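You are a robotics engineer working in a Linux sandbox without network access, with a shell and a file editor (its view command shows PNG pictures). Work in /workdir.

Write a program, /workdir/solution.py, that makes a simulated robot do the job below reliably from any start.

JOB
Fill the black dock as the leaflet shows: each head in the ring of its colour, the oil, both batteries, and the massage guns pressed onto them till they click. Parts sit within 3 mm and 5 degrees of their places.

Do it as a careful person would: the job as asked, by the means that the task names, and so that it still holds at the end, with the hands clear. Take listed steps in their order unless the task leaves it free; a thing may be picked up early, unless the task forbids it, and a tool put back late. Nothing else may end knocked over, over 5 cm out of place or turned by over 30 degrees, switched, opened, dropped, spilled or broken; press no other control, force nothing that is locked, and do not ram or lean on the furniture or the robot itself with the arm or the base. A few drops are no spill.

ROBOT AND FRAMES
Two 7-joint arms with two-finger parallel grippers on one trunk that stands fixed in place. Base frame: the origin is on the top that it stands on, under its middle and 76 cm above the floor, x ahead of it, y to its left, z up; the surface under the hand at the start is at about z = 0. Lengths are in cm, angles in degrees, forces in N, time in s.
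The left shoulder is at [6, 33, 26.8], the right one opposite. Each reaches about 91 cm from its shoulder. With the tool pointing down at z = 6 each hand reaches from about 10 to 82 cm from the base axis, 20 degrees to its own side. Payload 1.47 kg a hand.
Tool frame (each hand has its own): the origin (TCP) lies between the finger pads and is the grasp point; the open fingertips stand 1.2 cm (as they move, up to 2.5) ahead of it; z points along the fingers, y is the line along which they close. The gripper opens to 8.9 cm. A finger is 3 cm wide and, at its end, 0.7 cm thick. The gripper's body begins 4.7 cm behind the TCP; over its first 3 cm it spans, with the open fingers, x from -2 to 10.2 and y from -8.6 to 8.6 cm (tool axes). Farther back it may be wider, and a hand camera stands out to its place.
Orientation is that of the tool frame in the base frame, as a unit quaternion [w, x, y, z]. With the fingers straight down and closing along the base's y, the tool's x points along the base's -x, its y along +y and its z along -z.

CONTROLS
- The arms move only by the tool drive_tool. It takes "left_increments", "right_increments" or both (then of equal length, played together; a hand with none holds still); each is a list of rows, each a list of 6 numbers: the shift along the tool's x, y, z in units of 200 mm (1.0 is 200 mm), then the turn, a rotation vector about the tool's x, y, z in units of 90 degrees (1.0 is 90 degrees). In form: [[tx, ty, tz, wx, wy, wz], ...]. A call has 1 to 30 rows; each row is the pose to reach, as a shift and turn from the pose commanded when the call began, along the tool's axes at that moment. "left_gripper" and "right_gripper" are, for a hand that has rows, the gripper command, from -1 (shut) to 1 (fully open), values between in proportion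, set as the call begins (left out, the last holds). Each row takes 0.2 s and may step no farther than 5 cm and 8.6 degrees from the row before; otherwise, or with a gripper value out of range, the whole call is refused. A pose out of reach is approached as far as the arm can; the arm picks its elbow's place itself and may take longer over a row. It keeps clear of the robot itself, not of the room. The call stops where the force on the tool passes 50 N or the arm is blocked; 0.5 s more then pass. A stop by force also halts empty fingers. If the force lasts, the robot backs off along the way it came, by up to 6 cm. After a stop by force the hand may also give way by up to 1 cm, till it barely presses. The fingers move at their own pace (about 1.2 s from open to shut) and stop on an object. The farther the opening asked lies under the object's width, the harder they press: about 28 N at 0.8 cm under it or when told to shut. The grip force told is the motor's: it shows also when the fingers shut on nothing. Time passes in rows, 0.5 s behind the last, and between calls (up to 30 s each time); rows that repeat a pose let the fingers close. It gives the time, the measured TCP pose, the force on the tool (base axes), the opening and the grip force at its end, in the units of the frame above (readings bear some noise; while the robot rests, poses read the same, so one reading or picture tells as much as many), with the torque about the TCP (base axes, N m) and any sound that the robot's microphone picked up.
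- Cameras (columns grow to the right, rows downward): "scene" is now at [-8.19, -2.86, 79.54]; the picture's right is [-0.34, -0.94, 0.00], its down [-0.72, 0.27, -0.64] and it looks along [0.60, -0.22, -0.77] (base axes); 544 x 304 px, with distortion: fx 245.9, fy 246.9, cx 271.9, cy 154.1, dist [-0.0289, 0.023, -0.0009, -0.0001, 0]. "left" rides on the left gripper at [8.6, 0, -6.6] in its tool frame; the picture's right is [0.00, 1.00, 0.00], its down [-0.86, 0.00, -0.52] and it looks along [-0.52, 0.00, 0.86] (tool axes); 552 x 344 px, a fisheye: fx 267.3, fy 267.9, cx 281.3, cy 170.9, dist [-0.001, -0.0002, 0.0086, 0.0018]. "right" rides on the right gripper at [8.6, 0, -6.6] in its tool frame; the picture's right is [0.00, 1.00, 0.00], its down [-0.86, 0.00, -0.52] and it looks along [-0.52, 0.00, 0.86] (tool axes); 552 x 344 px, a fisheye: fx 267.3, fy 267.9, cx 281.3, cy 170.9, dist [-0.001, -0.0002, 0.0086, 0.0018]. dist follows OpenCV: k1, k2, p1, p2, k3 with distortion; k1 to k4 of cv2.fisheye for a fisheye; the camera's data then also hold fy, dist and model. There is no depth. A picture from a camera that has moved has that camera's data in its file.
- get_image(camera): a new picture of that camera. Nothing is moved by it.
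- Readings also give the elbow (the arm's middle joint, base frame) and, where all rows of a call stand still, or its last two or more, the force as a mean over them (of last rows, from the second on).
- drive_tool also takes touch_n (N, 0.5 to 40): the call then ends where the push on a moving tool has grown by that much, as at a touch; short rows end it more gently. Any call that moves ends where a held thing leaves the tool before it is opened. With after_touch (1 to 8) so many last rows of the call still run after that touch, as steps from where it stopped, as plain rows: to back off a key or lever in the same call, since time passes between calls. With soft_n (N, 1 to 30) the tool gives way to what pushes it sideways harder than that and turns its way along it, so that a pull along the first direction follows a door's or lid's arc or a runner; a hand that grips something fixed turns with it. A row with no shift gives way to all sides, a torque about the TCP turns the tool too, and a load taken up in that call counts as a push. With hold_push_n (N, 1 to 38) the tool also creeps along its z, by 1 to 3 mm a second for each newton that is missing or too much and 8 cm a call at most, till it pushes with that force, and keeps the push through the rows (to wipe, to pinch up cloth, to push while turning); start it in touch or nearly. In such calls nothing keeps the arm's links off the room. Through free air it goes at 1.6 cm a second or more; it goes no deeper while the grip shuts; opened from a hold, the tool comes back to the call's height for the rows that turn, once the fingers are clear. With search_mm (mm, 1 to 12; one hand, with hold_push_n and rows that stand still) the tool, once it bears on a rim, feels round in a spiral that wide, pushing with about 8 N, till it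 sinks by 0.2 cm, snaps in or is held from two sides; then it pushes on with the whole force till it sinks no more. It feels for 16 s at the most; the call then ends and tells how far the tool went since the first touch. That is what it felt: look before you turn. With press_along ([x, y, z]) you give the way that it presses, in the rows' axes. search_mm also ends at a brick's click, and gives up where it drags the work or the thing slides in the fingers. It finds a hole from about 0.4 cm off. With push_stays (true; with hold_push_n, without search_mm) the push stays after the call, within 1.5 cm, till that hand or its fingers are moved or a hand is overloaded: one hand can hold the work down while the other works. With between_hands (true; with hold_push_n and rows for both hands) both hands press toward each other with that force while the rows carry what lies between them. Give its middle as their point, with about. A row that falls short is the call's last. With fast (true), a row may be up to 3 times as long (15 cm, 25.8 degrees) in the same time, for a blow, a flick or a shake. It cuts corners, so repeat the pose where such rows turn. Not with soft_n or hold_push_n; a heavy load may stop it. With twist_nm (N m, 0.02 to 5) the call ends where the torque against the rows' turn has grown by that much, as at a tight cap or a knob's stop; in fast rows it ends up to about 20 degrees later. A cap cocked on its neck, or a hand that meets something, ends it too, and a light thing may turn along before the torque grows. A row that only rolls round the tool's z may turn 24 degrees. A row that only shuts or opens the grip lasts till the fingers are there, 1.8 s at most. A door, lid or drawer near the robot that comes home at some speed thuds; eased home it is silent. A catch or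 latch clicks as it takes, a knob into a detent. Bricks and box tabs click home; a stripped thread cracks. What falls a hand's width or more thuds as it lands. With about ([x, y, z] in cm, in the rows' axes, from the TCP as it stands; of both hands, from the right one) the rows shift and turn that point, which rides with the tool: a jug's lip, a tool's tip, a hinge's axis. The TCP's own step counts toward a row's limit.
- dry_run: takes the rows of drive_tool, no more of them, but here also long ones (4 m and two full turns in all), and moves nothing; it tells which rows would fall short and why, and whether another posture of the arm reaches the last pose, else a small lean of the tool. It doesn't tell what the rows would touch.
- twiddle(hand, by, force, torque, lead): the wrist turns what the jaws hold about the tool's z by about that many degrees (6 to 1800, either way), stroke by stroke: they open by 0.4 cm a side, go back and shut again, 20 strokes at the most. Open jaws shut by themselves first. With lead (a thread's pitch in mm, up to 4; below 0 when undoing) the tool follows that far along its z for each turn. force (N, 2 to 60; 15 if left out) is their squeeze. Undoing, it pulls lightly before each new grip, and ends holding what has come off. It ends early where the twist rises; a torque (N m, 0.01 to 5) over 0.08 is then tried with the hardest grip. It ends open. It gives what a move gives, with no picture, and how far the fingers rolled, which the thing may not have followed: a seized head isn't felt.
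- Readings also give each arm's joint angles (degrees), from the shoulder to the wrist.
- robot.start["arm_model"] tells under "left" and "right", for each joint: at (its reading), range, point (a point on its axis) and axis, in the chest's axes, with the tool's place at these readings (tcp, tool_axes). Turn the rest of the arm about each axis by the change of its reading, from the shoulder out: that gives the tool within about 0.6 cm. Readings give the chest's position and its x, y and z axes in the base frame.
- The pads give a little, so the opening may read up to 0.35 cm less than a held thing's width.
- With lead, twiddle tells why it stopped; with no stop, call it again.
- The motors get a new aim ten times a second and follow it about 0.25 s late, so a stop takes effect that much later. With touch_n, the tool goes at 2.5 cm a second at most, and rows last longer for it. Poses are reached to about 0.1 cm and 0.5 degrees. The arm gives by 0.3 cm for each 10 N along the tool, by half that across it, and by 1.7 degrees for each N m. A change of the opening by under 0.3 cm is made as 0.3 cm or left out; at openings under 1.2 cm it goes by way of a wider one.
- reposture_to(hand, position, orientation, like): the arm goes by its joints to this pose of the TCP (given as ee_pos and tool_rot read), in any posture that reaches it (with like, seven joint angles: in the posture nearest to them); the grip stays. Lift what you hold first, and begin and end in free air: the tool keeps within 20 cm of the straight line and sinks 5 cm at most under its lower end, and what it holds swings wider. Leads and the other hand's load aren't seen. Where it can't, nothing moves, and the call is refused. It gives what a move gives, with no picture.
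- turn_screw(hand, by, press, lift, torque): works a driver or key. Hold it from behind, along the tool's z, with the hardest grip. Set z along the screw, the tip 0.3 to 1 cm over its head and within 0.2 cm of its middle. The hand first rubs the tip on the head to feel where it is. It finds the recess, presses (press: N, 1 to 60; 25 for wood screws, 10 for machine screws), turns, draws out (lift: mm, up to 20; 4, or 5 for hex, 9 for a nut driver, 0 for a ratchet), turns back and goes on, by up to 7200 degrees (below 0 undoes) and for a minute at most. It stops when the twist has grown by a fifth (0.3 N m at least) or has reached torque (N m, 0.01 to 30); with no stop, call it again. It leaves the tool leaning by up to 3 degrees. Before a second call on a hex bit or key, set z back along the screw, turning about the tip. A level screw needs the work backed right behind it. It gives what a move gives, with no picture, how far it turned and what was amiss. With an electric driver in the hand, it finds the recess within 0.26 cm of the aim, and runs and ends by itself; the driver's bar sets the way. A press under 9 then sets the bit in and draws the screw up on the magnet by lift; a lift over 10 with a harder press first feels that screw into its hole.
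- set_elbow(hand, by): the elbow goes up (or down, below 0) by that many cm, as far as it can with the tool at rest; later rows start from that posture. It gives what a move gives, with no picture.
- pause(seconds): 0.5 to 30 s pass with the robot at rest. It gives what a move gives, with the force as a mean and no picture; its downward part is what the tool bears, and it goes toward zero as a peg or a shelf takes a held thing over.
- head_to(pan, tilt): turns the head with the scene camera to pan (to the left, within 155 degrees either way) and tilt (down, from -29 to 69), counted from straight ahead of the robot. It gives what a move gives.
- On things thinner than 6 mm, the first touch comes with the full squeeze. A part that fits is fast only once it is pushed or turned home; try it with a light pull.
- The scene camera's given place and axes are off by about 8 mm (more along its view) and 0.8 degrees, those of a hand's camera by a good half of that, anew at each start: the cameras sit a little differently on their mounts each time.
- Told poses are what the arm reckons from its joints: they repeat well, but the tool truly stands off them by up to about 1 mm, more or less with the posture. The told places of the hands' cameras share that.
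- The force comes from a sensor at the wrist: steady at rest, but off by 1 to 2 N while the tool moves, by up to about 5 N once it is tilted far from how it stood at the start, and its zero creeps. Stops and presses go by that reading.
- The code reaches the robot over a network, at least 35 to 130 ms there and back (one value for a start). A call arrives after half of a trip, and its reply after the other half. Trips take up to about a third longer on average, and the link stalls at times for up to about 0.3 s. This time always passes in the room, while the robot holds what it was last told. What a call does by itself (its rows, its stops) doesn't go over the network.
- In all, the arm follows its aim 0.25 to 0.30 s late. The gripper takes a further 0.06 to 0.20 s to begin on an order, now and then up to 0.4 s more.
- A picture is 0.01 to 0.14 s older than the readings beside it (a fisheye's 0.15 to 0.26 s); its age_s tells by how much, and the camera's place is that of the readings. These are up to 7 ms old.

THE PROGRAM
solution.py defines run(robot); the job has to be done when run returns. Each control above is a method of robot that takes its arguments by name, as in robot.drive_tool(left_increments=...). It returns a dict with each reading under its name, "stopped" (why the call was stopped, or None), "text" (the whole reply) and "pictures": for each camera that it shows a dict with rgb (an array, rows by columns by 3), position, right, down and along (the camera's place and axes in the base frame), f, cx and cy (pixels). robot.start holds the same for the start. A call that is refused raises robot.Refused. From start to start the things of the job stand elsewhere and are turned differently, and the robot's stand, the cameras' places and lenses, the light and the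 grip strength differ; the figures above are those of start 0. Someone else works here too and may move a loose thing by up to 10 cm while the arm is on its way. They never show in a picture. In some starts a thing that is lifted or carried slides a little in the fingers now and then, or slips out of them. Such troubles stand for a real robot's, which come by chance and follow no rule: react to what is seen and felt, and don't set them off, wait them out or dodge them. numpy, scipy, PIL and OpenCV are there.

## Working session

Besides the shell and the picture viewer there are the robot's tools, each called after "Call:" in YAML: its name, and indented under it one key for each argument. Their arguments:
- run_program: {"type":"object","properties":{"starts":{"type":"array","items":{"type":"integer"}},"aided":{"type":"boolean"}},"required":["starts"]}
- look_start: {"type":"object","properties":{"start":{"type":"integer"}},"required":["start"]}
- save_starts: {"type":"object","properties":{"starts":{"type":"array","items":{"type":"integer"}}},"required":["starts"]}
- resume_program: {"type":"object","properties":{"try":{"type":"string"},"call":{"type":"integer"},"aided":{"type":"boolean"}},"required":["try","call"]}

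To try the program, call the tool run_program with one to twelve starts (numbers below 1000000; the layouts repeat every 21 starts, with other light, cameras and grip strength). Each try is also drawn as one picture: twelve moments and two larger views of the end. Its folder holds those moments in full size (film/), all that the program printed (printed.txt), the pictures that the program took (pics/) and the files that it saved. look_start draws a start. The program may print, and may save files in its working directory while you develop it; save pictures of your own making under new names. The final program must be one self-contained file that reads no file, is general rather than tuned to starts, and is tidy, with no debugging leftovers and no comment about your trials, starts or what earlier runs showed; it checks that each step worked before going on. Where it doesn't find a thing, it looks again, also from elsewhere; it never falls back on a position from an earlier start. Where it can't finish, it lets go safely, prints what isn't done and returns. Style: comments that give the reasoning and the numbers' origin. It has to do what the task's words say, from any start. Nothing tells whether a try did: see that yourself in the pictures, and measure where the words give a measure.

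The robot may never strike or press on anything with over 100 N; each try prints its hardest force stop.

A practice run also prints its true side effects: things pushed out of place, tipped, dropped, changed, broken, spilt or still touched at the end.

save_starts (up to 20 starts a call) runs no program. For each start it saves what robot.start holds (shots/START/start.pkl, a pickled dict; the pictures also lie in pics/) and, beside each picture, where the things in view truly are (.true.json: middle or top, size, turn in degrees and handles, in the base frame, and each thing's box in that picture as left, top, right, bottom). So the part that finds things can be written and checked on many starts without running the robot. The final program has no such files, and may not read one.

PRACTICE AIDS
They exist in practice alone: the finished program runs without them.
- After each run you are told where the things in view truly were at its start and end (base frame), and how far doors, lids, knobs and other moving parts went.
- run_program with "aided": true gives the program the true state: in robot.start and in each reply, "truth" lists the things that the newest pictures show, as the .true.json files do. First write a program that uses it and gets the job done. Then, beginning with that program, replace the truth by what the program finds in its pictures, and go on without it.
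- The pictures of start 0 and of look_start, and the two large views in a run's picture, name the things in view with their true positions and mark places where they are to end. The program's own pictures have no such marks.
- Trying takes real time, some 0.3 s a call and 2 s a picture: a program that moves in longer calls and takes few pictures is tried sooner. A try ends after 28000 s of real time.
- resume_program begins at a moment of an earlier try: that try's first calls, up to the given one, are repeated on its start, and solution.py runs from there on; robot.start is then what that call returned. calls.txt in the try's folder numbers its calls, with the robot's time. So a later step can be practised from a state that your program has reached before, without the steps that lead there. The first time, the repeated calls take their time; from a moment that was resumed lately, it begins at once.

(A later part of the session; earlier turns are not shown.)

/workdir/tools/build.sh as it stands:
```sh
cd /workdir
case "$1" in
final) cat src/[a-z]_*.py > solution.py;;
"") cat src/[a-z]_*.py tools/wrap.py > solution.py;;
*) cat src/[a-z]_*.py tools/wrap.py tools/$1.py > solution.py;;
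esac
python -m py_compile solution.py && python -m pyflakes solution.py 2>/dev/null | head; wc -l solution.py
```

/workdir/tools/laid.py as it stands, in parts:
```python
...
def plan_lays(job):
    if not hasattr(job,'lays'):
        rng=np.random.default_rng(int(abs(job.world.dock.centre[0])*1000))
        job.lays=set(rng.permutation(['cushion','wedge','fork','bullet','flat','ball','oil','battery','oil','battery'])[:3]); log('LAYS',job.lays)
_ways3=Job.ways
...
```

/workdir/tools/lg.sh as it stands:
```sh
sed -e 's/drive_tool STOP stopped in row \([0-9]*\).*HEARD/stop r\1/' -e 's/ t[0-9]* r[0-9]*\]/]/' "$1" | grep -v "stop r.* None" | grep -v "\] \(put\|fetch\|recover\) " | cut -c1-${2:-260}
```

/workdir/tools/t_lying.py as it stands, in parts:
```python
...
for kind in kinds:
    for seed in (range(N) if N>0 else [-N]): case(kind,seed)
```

```bash
cd /workdir && sed -i "s/'flat','ball','oil','battery','oil','battery'\]/'flat','ball','fork','wedge','battery']/" tools/laid.py && sh tools/build.sh laid && export OMP_NUM_THREADS=1 && sed -e 's/for seed in (range(N) if N>0/for seed in (range(6,N) if N>0/' tools/t_lying.py > /tmp/t_l2.py && (nohup python /tmp/t_l2.py fork,wedge,bullet,cushion,flat,ball,oil,battery,gun 22 > /tmp/l3.txt 2>&1 &)
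```

```text
2107 solution.py
```

Call:
run_program:
  starts: [86,90,97,98,100,124,106,109]
  aided: true

```text
start 86: the program ran to its end; ended at 1098 s after 467 calls; force stops 0; side effects: none; picture: runs/028_start86/film.png
truly, at the start (base frame, cm): massage gun dock middle [59.1, -20.3, 1.4], turned 86.0 degrees; ball massage head middle [64.7, 0.2, 3.9], turned 92.0 degrees; flat massage head middle [64.2, 16.2, 3.0], turned 92.0 degrees; bullet massage head middle [67.7, -44.6, 3.8], turned 81.0 degrees; fork massage head middle [64.5, 8.2, 3.6], turned 92.0 degrees; wedge massage head middle [65.1, -60.4, 3.6], turned 81.0 degrees; cushion massage head middle [64.7, -51.5, 3.5], turned 58.0 degrees; massage oil bottle middle [59.5, -40.6, 5.4], turned 81.0 degrees; gun battery middle [56.1, -61.3, 4.1], turned 81.0 degrees; gun battery middle [55.4, 18.3, 4.1], turned 92.0 degrees; massage gun middle [57.8, -51.0, 6.0], turned 171.0 degrees; massage gun middle [56.8, 2.7, 3.0], turned 4.0 degrees; massage gun dock leaflet middle [25.2, -14.5, 13.3], turned 88.0 degrees; right massage gun parts tray middle [59.8, 8.0, 1.0], turned 92.0 degrees; sports vest middle [18.0, -80.7, 3.7], its own corners (two of the hem, then the upper outer ends) [[38.6, -84.7, 0.2], [-4.3, -78.4, 0.9], [8.7, -81.5, 4.1], [31.2, -84.8, 4.0]], the middle of its top edge [20.4, -82.1, 7.2], 30% lying open; shorts middle [16.1, -70.9, 1.0], its own corners (two of the hem, then the upper outer ends) [[42.3, -80.6, 0.2], [37.3, -57.5, 0.2], [-9.2, -63.8, 1.4], [-3.7, -83.6, 0.2]], the middle of its top edge [-7.2, -72.0, 0.6], 49% lying open
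truly, at the end (base frame, cm): massage gun dock middle [59.1, -20.3, 1.4], turned 86.0 degrees; ball massage head middle [65.8, -28.3, 4.3], turned 106.0 degrees; flat massage head middle [66.3, -20.8, 3.4], turned 34.0 degrees; bullet massage head middle [66.8, -13.3, 4.2], turned -39.0 degrees; fork massage head middle [60.0, -27.8, 4.0], turned 85.0 degrees; wedge massage head middle [60.5, -20.5, 4.0], turned 85.0 degrees; cushion massage head middle [61.1, -12.9, 3.9], turned 106.0 degrees; massage oil bottle middle [53.2, -19.8, 5.8], turned 60.0 degrees; gun battery middle [52.6, -27.3, 4.5], turned 86.0 degrees; gun battery middle [53.7, -12.4, 4.5], turned 86.0 degrees; massage gun middle [53.1, -27.4, 11.9], turned 86.0 degrees; massage gun middle [54.2, -12.4, 11.9], turned 85.0 degrees; table box left latch middle [36.3, 37.7, 11.9], turned to 148.0 degrees (shut 0.0, open 150.0); storage box middle [36.0, 55.0, 8.0], turned 91.0 degrees; green t-shirt middle [58.7, 53.0, 3.0], its own corners (two of the hem, then the upper outer ends) [[66.4, 50.9, 0.2], [59.8, 55.9, 0.5], [59.9, 61.6, 0.1], [64.2, 44.1, 0.1]], the middle of its top edge [48.8, 55.5, 0.9], 18% lying open; left massage gun parts tray middle [61.7, -51.7, 1.0], turned 81.0 degrees
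truly, parts that move: table box left latch turns from 0 (shut) to 150 (open) degrees: 148 at the start, 148 to 148 on the way, 148 at the end
Looking again: stopped in row 5 (right hand): the arm was blocked (upper arm on something outside); the commanded pose is now the 
Looking again: stopped in row 9 (right hand): the arm was blocked (upper arm on something outside); the commanded pose is now the 
The dock is filled and both guns have clicked.
[c467 t1098 r1328] end

start 90: the program ran to its end; ended at 922 s after 392 calls; force stops 0; side effects: none; picture: runs/028_start90/film.png
truly, at the start (base frame, cm): massage gun dock middle [56.2, -20.6, 1.4], turned 90.0 degrees; ball massage head middle [65.6, 1.8, 3.9], turned 98.0 degrees; flat massage head middle [63.5, 17.6, 3.0], turned 98.0 degrees; bullet massage head middle [66.7, -41.4, 3.8], turned 89.0 degrees; fork massage head middle [64.5, 9.7, 3.6], turned 98.0 degrees; wedge massage head middle [66.5, -57.4, 3.6], turned 89.0 degrees; cushion massage head middle [66.6, -49.4, 3.5], turned 89.0 degrees; massage oil bottle middle [58.0, -38.7, 5.4], turned 89.0 degrees; gun battery middle [57.7, -59.6, 4.1], turned 89.0 degrees; gun battery middle [54.5, 18.8, 4.1], turned 98.0 degrees; massage gun middle [57.9, -49.2, 6.0], turned 179.0 degrees; massage gun middle [55.7, 4.1, 3.0], turned -30.0 degrees; massage gun dock leaflet middle [26.5, -12.0, 13.3], turned 85.0 degrees; right massage gun parts tray middle [59.9, 9.0, 1.0], turned 98.0 degrees; left massage gun parts tray middle [61.9, -49.3, 1.0], turned 89.0 degrees; tee shirt middle [16.4, -51.0, 2.2], its own corners (two of the hem, then the upper outer ends) [[-9.1, -39.6, 0.3], [-9.0, -55.9, 0.9], [25.4, -60.5, 3.5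], [26.5, -40.3, 4.6]], the middle of its top edge [38.5, -51.4, 0.8], 34% lying open
truly, at the end (base frame, cm): massage gun dock middle [56.2, -20.6, 1.4], turned 90.0 degrees; ball massage head middle [63.5, -28.1, 4.3], turned -149.0 degrees; flat massage head middle [63.5, -20.6, 3.4], turned 32.0 degrees; bullet massage head middle [63.5, -13.1, 4.2], turned 120.0 degrees; fork massage head middle [57.7, -28.0, 4.0], turned 89.0 degrees; wedge massage head middle [57.7, -20.6, 4.0], turned 88.0 degrees; cushion massage head middle [57.7, -13.1, 3.9], turned 113.0 degrees; massage oil bottle middle [50.3, -20.5, 5.8], turned 152.0 degrees; gun battery middle [50.2, -28.0, 4.5], turned 90.0 degrees; gun battery middle [50.3, -13.0, 4.5], turned 90.0 degrees; massage gun middle [50.7, -28.0, 11.9], turned 90.0 degrees; massage gun middle [50.8, -13.0, 11.9], turned 89.0 degrees; table box left latch middle [36.3, 37.7, 11.9], turned to 148.0 degrees (shut 0.0, open 150.0); storage box middle [36.0, 55.0, 8.0], turned 91.0 degrees; green t-shirt middle [58.7, 53.0, 3.0], its own corners (two of the hem, then the upper outer ends) [[66.4, 50.9, 0.2], [59.8, 55.9, 0.5], [59.9, 61.6, 0.1], [64.2, 44.1, 0.1]], the middle of its top edge [48.8, 55.5, 0.9], 18% lying open; left massage gun parts tray middle [61.8, -49.3, 1.0], turned 89.0 degrees
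truly, parts that move: table box left latch turns from 0 (shut) to 150 (open) degrees: 148 at the start, 148 to 148 on the way, 148 at the end
The dock is filled and both guns have clicked.
[c392 t922 r1148] end

start 97: the program ran to its end; ended at 839 s after 364 calls; force stops 0; side effects: none; picture: runs/028_start97/film.png
truly, at the start (base frame, cm): massage gun dock middle [56.3, -26.0, 1.4], turned 86.0 degrees; ball massage head middle [61.2, -5.3, 3.9], turned 85.0 degrees; flat massage head middle [62.5, 10.7, 3.0], turned 85.0 degrees; bullet massage head middle [61.3, -48.7, 3.8], turned 91.0 degrees; fork massage head middle [61.9, 2.7, 3.6], turned 85.0 degrees; wedge massage head middle [61.7, -64.7, 3.6], turned 91.0 degrees; cushion massage head middle [59.1, -57.9, 3.5], turned -35.0 degrees; massage oil bottle middle [52.6, -46.3, 5.4], turned 91.0 degrees; gun battery middle [53.0, -67.3, 4.1], turned 91.0 degrees; gun battery middle [54.1, 13.8, 4.1], turned 85.0 degrees; massage gun middle [52.8, -56.8, 6.0], turned -179.0 degrees; massage gun middle [52.5, -1.2, 3.0], turned -26.0 degrees; right massage gun parts tray middle [57.2, 3.1, 1.0], turned 85.0 degrees; left massage gun parts tray middle [56.8, -56.8, 1.0], turned 91.0 degrees; massage gun dock leaflet middle [25.2, -16.3, 13.3], turned 83.0 degrees; tee shirt middle [11.4, -56.0, 2.2], its own corners (two of the hem, then the upper outer ends) [[-14.1, -44.6, 0.3], [-14.0, -60.9, 0.9], [20.4, -65.5, 3.5], [21.5, -45.3, 4.6]], the middle of its top edge [33.5, -56.4, 0.8], 34% lying open
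truly, at the end (base frame, cm): massage gun dock middle [56.3, -26.0, 1.4], turned 86.0 degrees; ball massage head middle [63.0, -33.9, 4.3], turned 71.0 degrees; flat massage head middle [63.5, -26.4, 3.4], turned 56.0 degrees; bullet massage head middle [64.0, -18.9, 4.2], turned 116.0 degrees; fork massage head middle [57.3, -33.5, 4.0], turned 88.0 degrees; wedge massage head middle [57.7, -26.0, 4.0], turned 86.0 degrees; cushion massage head middle [58.2, -18.6, 3.9], turned -29.0 degrees; massage oil bottle middle [50.4, -25.6, 5.8], turned 150.0 degrees; gun battery middle [50.9, -18.1, 4.5], turned -94.0 degrees; gun battery middle [49.8, -33.1, 4.5], turned 86.0 degrees; massage gun middle [50.3, -33.1, 11.9], turned 86.0 degrees; massage gun middle [51.4, -18.2, 11.9], turned 86.0 degrees; table box left latch middle [31.3, 32.7, 11.9], turned to 148.0 degrees (shut 0.0, open 150.0); storage box middle [31.0, 50.0, 8.0], turned 91.0 degrees; green t-shirt middle [53.7, 48.0, 3.0], its own corners (two of the hem, then the upper outer ends) [[61.4, 45.9, 0.2], [54.8, 50.9, 0.5], [54.9, 56.6, 0.1], [59.2, 39.1, 0.1]], the middle of its top edge [43.8, 50.5, 0.9], 18% lying open; left massage gun parts tray middle [56.8, -56.8, 1.0], turned 91.0 degrees
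truly, parts that move: table box left latch turns from 0 (shut) to 150 (open) degrees: 148 at the start, 148 to 148 on the way, 148 at the end
The dock is filled and both guns have clicked.
[c364 t839 r1020] end

start 98: the program ran to its end; ended at 1010 s after 439 calls; force stops 0; side effects: none; picture: runs/028_start98/film.png
truly, at the start (base frame, cm): massage gun dock middle [57.1, -21.2, 1.4], turned 86.0 degrees; ball massage head middle [64.4, -1.2, 3.9], turned 90.0 degrees; flat massage head middle [64.3, 14.8, 3.0], turned 90.0 degrees; bullet massage head middle [66.7, -41.7, 3.8], turned 90.0 degrees; fork massage head middle [64.3, 6.8, 3.6], turned 90.0 degrees; wedge massage head middle [66.7, -57.7, 3.6], turned 90.0 degrees; cushion massage head middle [65.9, -47.0, 3.5], turned -123.0 degrees; massage oil bottle middle [58.0, -39.1, 5.4], turned 90.0 degrees; gun battery middle [58.0, -60.1, 4.1], turned 90.0 degrees; gun battery middle [55.6, 17.1, 4.1], turned 90.0 degrees; massage gun middle [58.0, -49.6, 6.0], turned 180.0 degrees; massage gun middle [58.1, 1.1, 2.6], turned 61.0 degrees; left massage gun parts tray middle [62.0, -49.7, 1.0], turned 90.0 degrees; massage gun dock leaflet middle [23.0, -8.5, 13.3], turned 96.0 degrees; right massage gun parts tray middle [59.6, 6.8, 1.0], turned 90.0 degrees; tee shirt middle [16.4, -51.0, 2.2], its own corners (two of the hem, then the upper outer ends) [[-9.1, -39.6, 0.3], [-9.0, -55.9, 0.9], [25.4, -60.5, 3.5], [26.5, -40.3, 4.6]], the middle of its top edge [38.5, -51.4, 0.8], 34% lying open
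truly, at the end (base frame, cm): massage gun dock middle [56.9, -21.5, 1.4], turned 86.0 degrees; ball massage head middle [63.6, -29.5, 4.3], turned 64.0 degrees; flat massage head middle [64.1, -22.0, 3.4], turned 79.0 degrees; bullet massage head middle [64.6, -14.4, 4.2], turned 108.0 degrees; fork massage head middle [57.9, -29.0, 4.0], turned 86.0 degrees; wedge massage head middle [58.3, -21.5, 4.0], turned 86.0 degrees; cushion massage head middle [58.7, -14.1, 3.9], turned 34.0 degrees; massage oil bottle middle [51.0, -21.2, 5.8], turned 150.0 degrees; gun battery middle [51.4, -13.7, 4.5], turned -94.0 degrees; gun battery middle [50.4, -28.5, 4.5], turned 86.0 degrees; massage gun middle [50.9, -28.6, 11.9], turned 86.0 degrees; massage gun middle [51.9, -13.7, 11.9], turned 86.0 degrees; table box left latch middle [36.3, 37.7, 11.9], turned to 148.0 degrees (shut 0.0, open 150.0); storage box middle [36.0, 55.0, 8.0], turned 91.0 degrees; green t-shirt middle [58.7, 53.0, 3.0], its own corners (two of the hem, then the upper outer ends) [[66.4, 50.9, 0.2], [59.8, 55.9, 0.5], [59.9, 61.6, 0.1], [64.2, 44.1, 0.1]], the middle of its top edge [48.8, 55.5, 0.9], 18% lying open; left massage gun parts tray middle [62.0, -49.7, 1.0], turned 90.0 degrees
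truly, parts that move: table box left latch turns from 0 (shut) to 150 (open) degrees: 148 at the start, 148 to 148 on the way, 148 at the end
Looking again: the cushion did not go into its place
Looking again: no way to press a gun
The dock is filled and both guns have clicked.
[c439 t1010 r1227] end

start 100: the program ran to its end; ended at 1792 s after 657 calls; force stops 0; side effects: none; picture: runs/028_start100/film.png
truly, at the start (base frame, cm): massage gun dock middle [62.1, -20.2, 1.4], turned 95.0 degrees; ball massage head middle [65.3, 1.8, 3.9], turned 87.0 degrees; flat massage head middle [66.0, 17.8, 3.0], turned 87.0 degrees; bullet massage head middle [65.5, -44.4, 3.8], turned 93.0 degrees; fork massage head middle [65.6, 9.9, 3.6], turned 87.0 degrees; wedge massage head middle [66.4, -60.3, 3.6], turned 93.0 degrees; cushion massage head middle [64.8, -49.6, 3.5], turned -81.0 degrees; massage oil bottle middle [56.7, -42.3, 5.4], turned 93.0 degrees; gun battery middle [57.9, -63.2, 4.1], turned 93.0 degrees; gun battery middle [57.4, 20.6, 4.1], turned 87.0 degrees; massage gun middle [57.3, -52.7, 6.0], turned -177.0 degrees; massage gun middle [57.0, 6.4, 3.0], turned -20.0 degrees; massage gun dock leaflet middle [26.1, -7.3, 13.3], turned 88.0 degrees; left massage gun parts tray middle [61.3, -52.6, 1.0], turned 93.0 degrees; right massage gun parts tray middle [60.9, 10.0, 1.0], turned 87.0 degrees; tee shirt middle [16.4, -51.0, 2.2], its own corners (two of the hem, then the upper outer ends) [[-9.1, -39.6, 0.3], [-9.0, -55.9, 0.9], [25.4, -60.5, 3.5], [26.5, -40.3, 4.6]], the middle of its top edge [38.5, -51.4, 0.8], 34% lying open
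truly, at the end (base frame, cm): massage gun dock middle [62.1, -20.2, 1.4], turned 95.0 degrees; ball massage head middle [71.0, -27.8, 4.3], turned -124.0 degrees; flat massage head middle [69.3, -19.6, 3.4], turned 45.0 degrees; bullet massage head middle [68.7, -12.1, 4.2], turned 130.0 degrees; fork massage head middle [64.1, -27.4, 4.0], turned 96.0 degrees; wedge massage head middle [63.5, -20.0, 4.0], turned 96.0 degrees; cushion massage head middle [49.6, -18.1, 3.1], turned -139.0 degrees; massage oil bottle middle [56.2, -20.7, 5.8], turned 154.0 degrees; gun battery middle [55.5, -13.2, 4.5], turned -85.0 degrees; gun battery middle [56.8, -28.2, 4.5], turned 95.0 degrees; massage gun middle [57.3, -28.1, 11.9], turned 95.0 degrees; massage gun middle [55.9, -13.1, 11.9], turned 95.0 degrees; table box left latch middle [36.3, 37.7, 11.9], turned to 148.0 degrees (shut 0.0, open 150.0); storage box middle [36.0, 55.0, 8.0], turned 91.0 degrees; green t-shirt middle [58.7, 53.0, 3.0], its own corners (two of the hem, then the upper outer ends) [[66.4, 50.9, 0.2], [59.8, 55.9, 0.5], [59.9, 61.6, 0.1], [64.2, 44.1, 0.1]], the middle of its top edge [48.8, 55.5, 0.9], 18% lying open; left massage gun parts tray middle [61.3, -52.6, 1.0], turned 93.0 degrees
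truly, parts that move: table box left latch turns from 0 (shut) to 150 (open) degrees: 148 at the start, 148 to 148 on the way, 148 at the end
Looking again: the cushion did not go into its place
Looking again: the fingers met something short of the wedge
Not done: cushion
[c657 t1792 r1988] end

start 124: the program ran to its end; ended at 970 s after 410 calls; force stops 0; side effects: none; picture: runs/028_start124/film.png
truly, at the start (base frame, cm): massage gun dock middle [57.9, -25.6, 1.4], turned 89.0 degrees; ball massage head middle [65.7, -5.9, 3.9], turned 88.0 degrees; flat massage head middle [66.2, 10.1, 3.0], turned 88.0 degrees; bullet massage head middle [66.4, -45.6, 3.8], turned 93.0 degrees; fork massage head middle [64.2, 0.6, 3.6], turned -166.0 degrees; wedge massage head middle [67.4, -61.5, 3.6], turned 93.0 degrees; cushion massage head middle [66.9, -53.6, 3.5], turned 93.0 degrees; massage oil bottle middle [57.6, -43.5, 5.4], turned 93.0 degrees; gun battery middle [58.8, -64.5, 4.1], turned 93.0 degrees; gun battery middle [57.6, 12.8, 4.1], turned 88.0 degrees; massage gun middle [58.2, -54.0, 6.0], turned -177.0 degrees; massage gun middle [57.3, 2.3, 6.0], turned -2.0 degrees; table box left latch middle [36.3, 32.7, 11.9], turned to 148.0 degrees (shut 0.0, open 150.0); storage box middle [36.0, 50.0, 8.0], turned 91.0 degrees; table box right latch middle [35.7, 67.3, 11.9], turned to 148.0 degrees (shut 0.0, open 150.0); shorts middle [16.1, -75.9, 1.0], its own corners (two of the hem, then the upper outer ends) [[42.3, -85.6, 0.2], [37.3, -62.5, 0.2], [-9.2, -68.8, 1.4], [-3.7, -88.6, 0.2]], the middle of its top edge [-7.2, -77.0, 0.6], 49% lying open
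truly, at the end (base frame, cm): massage gun dock middle [57.9, -25.3, 1.4], turned 89.0 degrees; ball massage head middle [64.9, -32.9, 4.3], turned 60.0 degrees; flat massage head middle [65.2, -25.4, 3.4], turned 28.0 degrees; bullet massage head middle [65.3, -17.9, 4.2], turned 154.0 degrees; fork massage head middle [59.2, -32.9, 4.0], turned -91.0 degrees; wedge massage head middle [59.3, -25.3, 4.0], turned 87.0 degrees; cushion massage head middle [59.6, -17.8, 3.9], turned 129.0 degrees; massage oil bottle middle [51.9, -25.1, 5.8], turned 141.0 degrees; gun battery middle [52.2, -17.7, 4.5], turned 89.0 degrees; gun battery middle [51.7, -32.6, 4.5], turned 89.0 degrees; massage gun middle [52.2, -32.6, 11.9], turned 89.0 degrees; massage gun middle [52.7, -17.7, 11.9], turned 89.0 degrees; table box left latch middle [36.3, 32.7, 11.9], turned to 148.0 degrees (shut 0.0, open 150.0); storage box middle [36.0, 50.0, 8.0], turned 91.0 degrees; green t-shirt middle [58.7, 48.0, 3.0], its own corners (two of the hem, then the upper outer ends) [[66.4, 45.9, 0.2], [59.8, 50.9, 0.5], [59.9, 56.6, 0.1], [64.2, 39.1, 0.1]], the middle of its top edge [48.8, 50.5, 0.9], 18% lying open; table box right latch middle [35.7, 67.3, 11.9], turned to 148.0 degrees (shut 0.0, open 150.0)
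truly, parts that move: table box left latch turns from 0 (shut) to 150 (open) degrees: 148 at the start, 148 to 148 on the way, 148 at the end; table box right latch turns from 0 (shut) to 150 (open) degrees: 148 at the start, 148 to 148 on the way, 148 at the end
Looking again: the fingers met something short of the wedge
The dock is filled and both guns have clicked.
[c410 t970 r1208] end

start 106: the program ran to its end; ended at 1202 s after 484 calls; force stops 0; side effects: none; picture: runs/028_start106/film.png
truly, at the start (base frame, cm): massage gun dock middle [53.4, -21.0, 1.4], turned 81.0 degrees; ball massage head middle [64.7, 2.2, 3.9], turned 95.0 degrees; flat massage head middle [63.2, 18.1, 3.0], turned 95.0 degrees; bullet massage head middle [66.3, -43.0, 3.8], turned 92.0 degrees; fork massage head middle [64.0, 10.2, 3.6], turned 95.0 degrees; wedge massage head middle [66.9, -59.0, 3.6], turned 92.0 degrees; cushion massage head middle [66.3, -53.6, 3.5], turned 92.0 degrees; massage oil bottle middle [57.5, -40.7, 5.4], turned 92.0 degrees; gun battery middle [58.3, -61.7, 4.1], turned 92.0 degrees; gun battery middle [54.4, 19.7, 4.1], turned 95.0 degrees; massage gun middle [57.9, -51.2, 6.0], turned -178.0 degrees; massage gun middle [53.1, 3.7, 6.0], turned -100.0 degrees; sports vest middle [18.0, -80.7, 3.7], its own corners (two of the hem, then the upper outer ends) [[38.6, -84.7, 0.2], [-4.3, -78.4, 0.9], [8.7, -81.5, 4.1], [31.2, -84.8, 4.0]], the middle of its top edge [20.4, -82.1, 7.2], 30% lying open; shorts middle [16.1, -70.9, 1.0], its own corners (two of the hem, then the upper outer ends) [[42.3, -80.6, 0.2], [37.3, -57.5, 0.2], [-9.2, -63.8, 1.4], [-3.7, -83.6, 0.2]], the middle of its top edge [-7.2,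 -72.0, 0.6], 49% lying open; right massage gun parts tray middle [59.3, 9.7, 1.0], turned 95.0 degrees; massage gun dock leaflet middle [26.5, -14.6, 13.3], turned 96.0 degrees
truly, at the end (base frame, cm): massage gun dock middle [53.4, -21.0, 1.4], turned 81.0 degrees; ball massage head middle [59.4, -29.6, 4.3], turned -78.0 degrees; flat massage head middle [60.5, -22.2, 3.4], turned 170.0 degrees; bullet massage head middle [61.7, -14.7, 4.2], turned 4.0 degrees; fork massage head middle [53.6, -28.5, 4.0], turned 80.0 degrees; wedge massage head middle [54.8, -21.2, 4.0], turned 80.0 degrees; cushion massage head middle [56.0, -13.8, 3.9], turned 150.0 degrees; massage oil bottle middle [47.6, -20.0, 5.8], turned 147.0 degrees; gun battery middle [48.6, -12.7, 4.5], turned -99.0 degrees; gun battery middle [46.3, -27.4, 4.5], turned 81.0 degrees; massage gun middle [46.8, -27.5, 11.9], turned 81.0 degrees; massage gun middle [49.1, -12.8, 11.9], turned 81.0 degrees; table box left latch middle [36.3, 37.7, 11.9], turned to 148.0 degrees (shut 0.0, open 150.0); storage box middle [36.0, 55.0, 8.0], turned 91.0 degrees; green t-shirt middle [58.7, 53.0, 3.0], its own corners (two of the hem, then the upper outer ends) [[66.4, 50.9, 0.2], [59.8, 55.9, 0.5], [59.9, 61.6, 0.1], [64.2, 44.1, 0.1]], the middle of its top edge [48.8, 55.5, 0.9], 18% lying open; left massage gun parts tray middle [61.9, -51.1, 1.0], turned 92.0 degrees
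truly, parts that move: table box left latch turns from 0 (shut) to 150 (open) degrees: 148 at the start, 148 to 148 on the way, 148 at the end
Looking again: the flat did not go into its place
Looking again: the flat did not go into its place
The dock is filled and both guns have clicked.
[c484 t1202 r1491] end

start 109: the program ran to its end; ended at 951 s after 389 calls; force stops 0; side effects: none; picture: runs/028_start109/film.png
truly, at the start (base frame, cm): massage gun dock middle [55.4, -18.3, 1.4], turned -1.0 degrees; ball massage head middle [66.7, -0.3, 3.9], turned 90.0 degrees; flat massage head middle [66.7, 15.7, 3.0], turned 90.0 degrees; bullet massage head middle [66.2, -39.4, 3.8], turned 92.0 degrees; fork massage head middle [63.9, 9.4, 3.6], turned 112.0 degrees; wedge massage head middle [66.8, -55.4, 3.6], turned 92.0 degrees; cushion massage head middle [65.9, -50.0, 3.5], turned -166.0 degrees; massage oil bottle middle [57.4, -37.1, 5.4], turned 92.0 degrees; gun battery middle [58.2, -58.1, 4.1], turned 92.0 degrees; gun battery middle [58.0, 18.1, 4.1], turned 90.0 degrees; massage gun middle [57.8, -47.6, 6.0], turned -178.0 degrees; massage gun middle [58.0, 7.6, 6.0], turned 0.0 degrees; massage gun dock leaflet middle [24.0, -12.0, 13.3], turned 93.0 degrees; left massage gun parts tray middle [61.8, -47.6, 1.0], turned 92.0 degrees; right massage gun parts tray middle [62.0, 7.7, 1.0], turned 90.0 degrees; tee shirt middle [16.4, -51.0, 2.2], its own corners (two of the hem, then the upper outer ends) [[-9.1, -39.6, 0.3], [-9.0, -55.9, 0.9], [25.4, -60.5, 3.5], [26.5, -40.3, 4.6]], the middle of its top edge [38.5, -51.4, 0.8], 34% lying open
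truly, at the end (base frame, cm): massage gun dock middle [55.3, -18.3, 1.4], turned -2.0 degrees; ball massage head middle [47.6, -25.2, 4.3], turned 78.0 degrees; flat massage head middle [55.1, -25.5, 3.4], turned 116.0 degrees; bullet massage head middle [62.6, -25.7, 4.2], turned 134.0 degrees; fork massage head middle [47.8, -19.5, 4.0], turned -4.0 degrees; wedge massage head middle [55.3, -19.7, 4.0], turned -3.0 degrees; cushion massage head middle [62.7, -19.8, 3.9], turned 6.0 degrees; massage oil bottle middle [55.5, -12.2, 5.8], turned 172.0 degrees; gun battery middle [62.9, -12.5, 4.5], turned 178.0 degrees; gun battery middle [48.0, -12.1, 4.5], turned -1.0 degrees; massage gun middle [48.0, -12.6, 11.9], turned -1.0 degrees; massage gun middle [62.9, -13.0, 11.9], turned -2.0 degrees; table box left latch middle [36.3, 37.7, 11.9], turned to 148.0 degrees (shut 0.0, open 150.0); storage box middle [36.0, 55.0, 8.0], turned 91.0 degrees; green t-shirt middle [58.7, 53.0, 3.0], its own corners (two of the hem, then the upper outer ends) [[66.4, 50.9, 0.2], [59.8, 55.9, 0.5], [59.9, 61.6, 0.1], [64.2, 44.1, 0.1]], the middle of its top edge [48.8, 55.5, 0.9], 18% lying open; left massage gun parts tray middle [61.8, -47.6, 1.0], turned 92.0 degrees
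truly, parts that move: table box left latch turns from 0 (shut) to 150 (open) degrees: 148 at the start, 148 to 148 on the way, 148 at the end
The dock is filled and both guns have clicked.
[c389 t951 r1195] end
```

```bash
cd /workdir && grep -n -B7 -A6 "blocked" runs/028_start86/log.txt | sed -e 's/ t[0-9]* r[0-9]*\]/]/' | cut -c1-260
```

```text
163-[c254]  hold 54 oil ['0.83', '0.83', '0.82', '0.83', '0.80'] d [-0.   -0.02  0.01] rot [-0. -0. -0.] w3.23 err[-0.   -0.09 -0.03] y-0 t0/0
164-[c254]  check [54] cushion 0.81/1 d0.26 a0.3  | wedge 0.79/1 d0.17 a2.1  | fork 0.95/1 d0.03 a0.1  | ball 1.00/1 d0.08 a0.2 
165-[c254] lower r oil [ 53.2 -19.8   7. ] y-170 l0 c1.05 q[ 11.  13.   5. 122.  -1.  46.   6.]
166-[c256]    drive_tool STOP stopped in row 30 (right hand): the force on the tool changed by as much as was asked; the commanded pose now lies on the row's line, as far along as the tool got HEARD None F [-0.2 -0.3  0.7] w 3.23 [ 53.2  -19.8    6.97]
167-[c256]  feel left 0.73 F [-0.2 -0.3  0.7] off [-0.01  0.02  0.73]
168-[c260]  check [55] cushion 0.89/1 d0.18 a0.1  | wedge 0.72/1 d0.11 a1.1  | fork 0.93/1 d0.03 a0.9  | ball 0.89/1 d0.07 a0.0  | oil 0.90/1 d0.08 a0.6 err[ 0.09 -0.05 -0.04] y-0 t0/0
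169-[c260] take r battery [ 55.8 -62.7   6. ] y80 l45 c1.60 q[ 11.  10.   5. 121.  -1.  50.   6.]
170:[c262]    drive_tool STOP stopped in row 5 (right hand): the arm was blocked (upper arm on something outside); the commanded pose is now the measured one HEARD None F [-0.1  0.5 -1.2] w 5.44 [ 54.97 -67.7   13.05]
171:Looking again: stopped in row 5 (right hand): the arm was blocked (upper arm on something outside); the commanded pose is now the measured one
172-[c262] recover r 
173:[c264]    drive_tool STOP stopped in row 3 (right hand): the arm was blocked (upper arm on something outside); the commanded pose is now the measured one HEARD None F [ 0.1 -0.1  0.1] w 5.44 [ 55.08 -68.24  14.34]
174-[c265] take r battery [ 55.8 -62.7   6. ] y80 l45 c1.60 q[-43.  58. -15.  49.  45. 105.  44.]
175:[c266]    drive_tool STOP stopped in row 9 (right hand): the arm was blocked (upper arm on something outside); the commanded pose is now the measured one HEARD None F [0.1 0.  0. ] w 5.41 [ 55.06 -67.58  11.58]
176:Looking again: stopped in row 9 (right hand): the arm was blocked (upper arm on something outside); the commanded pose is now the measured one
177-[c266] recover r 
178:[c268]    drive_tool STOP stopped in row 2 (right hand): the arm was blocked (upper arm on something outside); the commanded pose is now the measured one HEARD None F [ 0.1 -0.2  0.4] w 5.41 [ 55.17 -67.96  12.53]
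179-[c269] go_home r 
180:[c270]    drive_tool STOP stopped in row 6 (right hand): the arm was blocked (upper arm on something outside); the commanded pose is now the measured one HEARD None F [0.2 0.1 0. ] w 8.87 [ 55.26 -68.    22.6 ]
181-[c271] take r battery [ 55.8 -62.7   6. ] y80 l45 c1.60 q[-21.  -6.   1. 102.   0.  84. -20.]
182-[c275]  check [56] battery 0.88/1 d0.13 a0.6 err[-0.01 -0.06 -0.09] y-0 t0/0 | gun 0.84/1 d0.28 a0.5  | tray 0.63/1 d0.14 a0.4 
183-[c277]  feel left -0.13 F [ 0.1 -0.1  0.3] off [ 0.   -0.01 -0.19]
184-[c281]  hold 57 battery ['0.83', '0.83', '0.86', '0.83', '0.87'] d [-0.14  0.04 -0.14] rot [ 0. -0. -0.] w4.01 err[-0.03 -0.03 -0.1 ] y1 t0/0
185-[c281] put r 
186-[c285]  hold 58 battery ['0.87', '0.87', '0.97', '0.94', '0.97'] d [-0.17 -0.01 -0.04] rot [ 0.6 -2.8  0.3] w4.01 err[-0.06  0.11 -0.01] y66 t87/90
```

```bash
cd /workdir && sh tools/lg.sh runs/028_start100/log.txt 200 | awk 'NR>28' | head -75
```

```text
[c41] LAYS {np.str_('ball'), np.str_('cushion'), np.str_('wedge')}
[c41] take r cushion [ 65.  -48.3   6.4] y-97 l45 c0.63 q[ 29.  42.  13.  62.  -5.  76. -74.]
[c44]  check [12] oil 0.74/1 d0.11 a2.9  | battery 0.83/1 d0.17 a0.7  | gun 0.68/1 d0.27 a4.5  | bullet 0.90/1 d0.17 a2.3  | wedge 0.70/1 d0.40 a1.7  | tray 0.72/1 d0.10 a0.1 
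[c46]  feel left 0.01 F [ 0.6 -0.2 -0.7] off [ 0.04 -0.02  0.03]
[c50]  hold 13 cushion ['0.32', '0.11', '0.17', '0.19', '0.24'] d [ 0. -0. -0.] rot [0. 0. 0.] w3.38 err[0.01 0.04 0.04] y0 t0/1
[c54]  hold 14 cushion ['0.68', '0.69', '0.68', '0.52', '0.49'] d [-0.19 -0.02  0.29] rot [ 0.  0. -0.] w3.38 err[ 0.07 -0.12 -0.35] y0 t90/91
[c54]  check [14] oil 0.62/1 d0.12 a0.8 
[c54] lower r cushion [ 46.  -32.9   3.3] y90 l45 c0.60 SPOT q[ 45.  17. -26. 133. -42.  57. 141.]
[c57]  feel left 0.47 F [ 0.6 -0.2 -0.1] off [ 0.01 -0.01  0.47]
[c61]  check [15] oil 0.68/1 d0.01 a0.0  | cushion 0.78/1 d0.32 a0.9 err[-0.04 -0.13 -0.27] y-0 t89/90
[c61] go_home r 
[c65] take r cushion [ 45.9 -33.4   3.3] y-89 l29 c0.50 q[-18.  -6.  -1. 102.  -0.  84. -19.]
[c68]  check [16] oil 0.76/1 d0.09 a1.0  | cushion 0.69/1 d0.16 a0.1 err[-0.05 -0.11 -0.13] y-0 t89/90
[c70]  feel left -0.05 F [ 0.1 -0.2 -0.2] off [-0.   -0.05 -0.03]
[c74]  hold 17 cushion ['0.41', '0.41', '0.05', '0.44', '0.05'] d [0.07 0.01 0.07] rot [ 0. -0.  0.] w3.35 err[ 0.05 -0.1  -0.08] y-0 t90/90
[c78]  hold 18 cushion ['0.69', '0.69', '0.94', '0.88', '0.56'] d [-0.07 -0.02  0.58] rot [0.2 9.6 0.1] w3.35 err[ 0.56 -0.02 -0.48] y-0 t10/1
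[c78]  check [18] dock 0.80/1 d0.09 a0.0 err[-0.05  0.07  0.02] y0 t0/0 | ball 0.93/1 d0.08 a0.9 
[c81]  hold 19 cushion ['0.94', '0.94', '0.94', '0.94', '0.83'] d [-0.04 -0.04  0.05] rot [0. 0. 0.] w3.35 err[ 0.5  -0.06 -0.63] y-0 t0/10
[c81]  check [19] dock 0.81/1 d0.03 a0.0 err[-0.02  0.07  0.02] y0 t0/0 | ball 0.90/1 d0.02 a0.4 
[c81] lower r cushion [ 61.3 -12.3   7.2] y170 l50 c0.97 q[   8.   21.   18.  122. -105.   33.  126.]
[c83]  feel left 2.26 F [ 1.1 -1.   1. ] off [0.04 0.03 2.26]
[c84]    SEARCH time: 246.6 left_ee_pos: [44.99, 40.0, 35.96] left_tool_rot: [0.0, 1.0, -0.001, -0.001] left_wrist_force: [0.2, 0.5, -0.1] left_mean force: [0.31, 0.4, 0.0] left_wrist_torque: [-0.09, 
Looking again: the cushion did not go into its place
[c86] survey r 
[c90]  hold 20 cushion ['0.12', '0.06', '0.12', '0.13', '0.14'] d [ 0.  0. -0.] rot [ 0. -0.  0.] w3.35 err[-0.04  0.39 -0.67] y-0 t62/72
[c93]  hold 21 cushion ['0.21', '0.18', '0.41', '0.13', '0.13'] d [ 0. -0.  0.] rot [-0.  0. -0.] w3.35 err[-0.11  0.02 -0.76] y0 t43/53
[c96]  hold 22 cushion ['0.25', '0.16', '0.17', '0.12', '0.47'] d [-0. -0. -0.] rot [0. 0. 0.] w3.35 err[-0.02 -0.32 -0.69] y0 t62/73
[c96]  search [20, 21, 22] [ 62. -20.   3.] not:  hunches []
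      found dock 0.82 [ 62.15 -20.1    1.42] yaw 95 tilt 0 err[0.05 0.1  0.02] y0 t0/0 
[c96]  check [20, 21, 22] dock 0.82/3 d0.00 a0.0 err[0.05 0.1  0.02] y0 t0/0
[c97]    elbow [ -2.  28.  33.  78. -26.  84. -60.] [ 10.  26.  16.  78. -18.  82. -65.]
[c100]  hold 23 cushion ['0.90', '0.90', '0.60', '0.91', '0.31'] d [0.08 0.06 0.04] rot [-0.  0.  0.] w3.35 err[ 0.29  0.43 -0.61] y-0 t0/10
[c100]  check [23] dock 0.88/1 d0.09 a0.0 err[0.1  0.02 0.02] y0 t0/0
[c100] lower r cushion [ 45.2 -25.4   6.3] y-120 l50 c1.60 SPOT q[  -8.   -3.    1.  153.   85.   45. -140.]
[c103]  feel left 0.30 F [-0.2 -0.3  1.1] off [-0.04  0.02  0.3 ]
[c107]  check [24] dock 0.83/1 d0.03 a0.1 err[0.12 0.02 0.02] y0 t0/0 | LOST cushion 0.00/1 d0.93 a0.0 err[-3.14 -5.09 -0.05] y0 t0/180
[c107] survey r 
[c112]    elbow [-47. -15.  50. 126.   8.  62.  65.] [-20. -10.  25. 126.   0.  62.  72.]
[c118]  search [25, 26, 27] [ 46. -24.   3.] not:  hunches []
      found cushion 0.63 [ 49.6  -18.05   3.05] yaw 175 tilt 180 err[ 0.    0.05 -0.05] y-0 t180/180 
[c118]  check [25, 26, 27] dock 0.80/3 d0.12 a0.2 err[0.06 0.12 0.02] y0 t0/0 | cushion 0.64/3 d0.11 a0.7 err[0.   0.05 0.06] y-0 t180/180
[c118] go_home r 
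[c121] take r cushion [ 48.8 -17.1   6.2] y-50 l45 c1.14 q[-15.  -6.  -5. 102.  -1.  84. -19.]
[c125]  check [28] dock 0.48/1 d0.02 a0.2 err[0.04 0.1  0.02] y0 t0/0 | cushion 0.58/1 d0.77 a5.4 err[ 0.47 -0.56 -0.17] y-0 t175/180
[c126]    elbow [ 10.  13.  36. 131. -62.  64. -42.] [ 10.  13.  36. 131. -62.  64. -42.]
[c126] go_home r 
[c127]    elbow [ 10.  13.  36. 131. -62.  64. -42.] [ 10.  13.  36. 131. -62.  64. -42.]
[c131] take r cushion [ 51.1 -18.6   6.1] y175 l41 c0.85 q[-20.  -6.   1. 102.   0.  84. -20.]
[c134]  check [29] cushion 0.83/1 d0.90 a5.1 err[-0.21  0.03 -0.1 ] y-0 t180/180
[c134] go_home r 
[c136] take r cushion [ 48.5 -17.1   6.2] y-49 l45 c1.32 q[-19.  -6.  -1. 102.   0.  84. -20.]
[c140]  check [30] dock 0.44/1 d0.06 a0.0 err[0.11 0.1  0.02] y0 t0/0 | cushion 0.58/1 d0.82 a6.1 err[ 0.46 -0.45 -0.1 ] y-0 t174/180
[c141]    elbow [ 10.  12.  37. 132. -63.  64. -42.] [ 10.  12.  37. 132. -63.  64. -42.]
[c141] go_home r 
[c142]    elbow [ 10.  12.  37. 132. -63.  64. -42.] [ 10.  12.  37. 132. -63.  64. -42.]
[c146] take r cushion [ 51.  -18.4   6.4] y176 l40 c1.25 q[-20.  -6.   0. 102.   0.  84. -19.]
[c149]  check [31] cushion 0.78/1 d0.84 a5.7 err[-0.21  0.02 -0.11] y-0 t179/180
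[c149] go_home r 
[c151] take r cushion [ 48.5 -17.1   6.2] y-48 l46 c1.40 q[-21.  -6.   2. 102.   0.  84. -20.]
[c155]  check [32] dock 0.48/1 d0.04 a0.1 err[0.08 0.07 0.02] y0 t0/0 | cushion 0.60/1 d0.92 a3.8 err[ 0.5  -0.55 -0.17] y0 t176/180
[c156]    elbow [  7.  12.  40. 133. -63.  63. -41.] [  7.  12.  40. 133. -63.  63. -41.]
[c156] go_home r 
[c157]    elbow [  7.  12.  40. 133. -63.  63. -41.] [  7.  12.  40. 133. -63.  63. -41.]
[c161] take r cushion [ 51.2 -18.6   6.3] y176 l41 c0.88 q[-19.  -6.  -0. 102.  -0.  84. -19.]
[c164]  check [33] cushion 0.79/1 d0.96 a3.9 err[-0.26  0.02 -0.12] y-0 t179/180
[c164] go_home r 
[c166] take r cushion [ 48.5 -17.1   6.2] y-48 l45 c1.43 q[-19.  -6.  -1. 102.   0.  84. -20.]
[c170]  check [34] dock 0.43/1 d0.04 a0.1 err[0.05 0.1  0.02] y0 t0/0 | cushion 0.58/1 d0.71 a5.6 err[ 0.34 -0.35 -0.06] y-0 t174/180
[c171]    elbow [  9.  11.  37. 134. -63.  62. -42.] [  9.  11.  37. 134. -63.  62. -42.]
[c171] go_home r 
[c172]    elbow [  9.  11.  37. 134. -63.  62. -42.] [  9.  11.  37. 134. -63.  62. -42.]
[c176] take r cushion [ 50.9 -18.3   6.4] y177 l40 c1.23 q[-20.  -6.   0. 102.  -0.  84. -20.]
[c179]  check [35] cushion 0.84/1 d0.73 a5.7 err[-0.24  0.03 -0.13] y-0 t179/180
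[c179] go_home r 
[c181] take r cushion [ 48.5 -17.2   6.2] y-47 l45 c1.43 q[-18.  -6.  -2. 102.  -0.  84. -20.]
```

```bash
cd /workdir; cat /tmp/l3.txt | tail -20; ls; ls runs | tail -30; wc -l src/*.py
```

```text
OK   battery seed 18 lay 19 at (49,-58) floor 0.0 tilt 90 3 8s ba:lay ba:sta ba:DOC
OK   battery seed 19 lay 11 at (64,-35) floor 0.0 tilt 90 3 5s ba:lay ba:sta ba:DOC
OK   battery seed 20 lay 19 at (51,-66) floor 0.0 tilt 90 2 1s ba:lay ba:DOC
OK   battery seed 21 lay 5 at (45,-23) floor 0.0 tilt 90 3 5s ba:lay ba:sta ba:DOC
OK   gun seed 6 lay 9 at (55,6) floor 0.0 tilt 90 3 5s gu:lay gu:sta gu:DOC
OK   gun seed 7 lay 20 at (61,3) floor 0.4 tilt 90 1 3s gu:DOC
OK   gun seed 8 lay 15 at (52,-53) floor 0.0 tilt 90 2 1s gu:lay gu:DOC
OK   gun seed 9 lay 8 at (60,-2) floor 0.4 tilt 90 1 1s gu:DOC
FAIL gun seed 10 lay 17 at (45,-19) floor 0.0 tilt 90 3 5s ! ! !
OK   gun seed 11 lay 3 at (46,-24) floor 0.0 tilt 90 2 2s gu:sta gu:DOC
OK   gun seed 12 lay 11 at (41,-38) floor 0.0 tilt 90 2 2s gu:lay gu:DOC
FAIL gun seed 13 lay 19 at (42,-16) floor 0.0 tilt 90 3 127s ! ! !
OK   gun seed 14 lay 3 at (46,2) floor 0.0 tilt 90 1 1s gu:DOC
OK   gun seed 15 lay 19 at (47,-4) floor 0.0 tilt 90 3 11s gu:lay gu:sta gu:DOC
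OK   gun seed 16 lay 10 at (49,1) floor 0.0 tilt 90 3 3s gu:lay gu:sta gu:DOC
OK   gun seed 17 lay 15 at (46,-4) floor 0.0 tilt 90 2 2s gu:lay gu:DOC
OK   gun seed 18 lay 19 at (57,-45) floor 0.0 tilt 90 2 1s gu:lay gu:DOC
OK   gun seed 19 lay 11 at (45,-37) floor 0.0 tilt 90 1 4s gu:DOC
OK   gun seed 20 lay 19 at (59,-47) floor 0.0 tilt 90 2 2s gu:lay gu:DOC
OK   gun seed 21 lay 5 at (51,-3) floor 0.0 tilt 90 2 7s gu:sta gu:DOC
__pycache__
pics
runs
shots
solution.py
src
start0
tools
v
022_start68
022_start70
022_start71
023_start67
024_start67
025_start67
026_start72
026_start73
026_start74
026_start75
026_start78
026_start79
026_start80
026_start84
027_start102
027_start103
027_start85
027_start87
027_start88
027_start89
027_start91
027_start92
028_start100
028_start106
028_start109
028_start124
028_start86
028_start90
028_start97
028_start98
  146 src/a_geometry.py
  207 src/b_shapes.py
  325 src/c_arm.py
  436 src/d_vision.py
  214 src/e_world.py
  211 src/f_plan.py
  449 src/g_job.py
 1988 total
```

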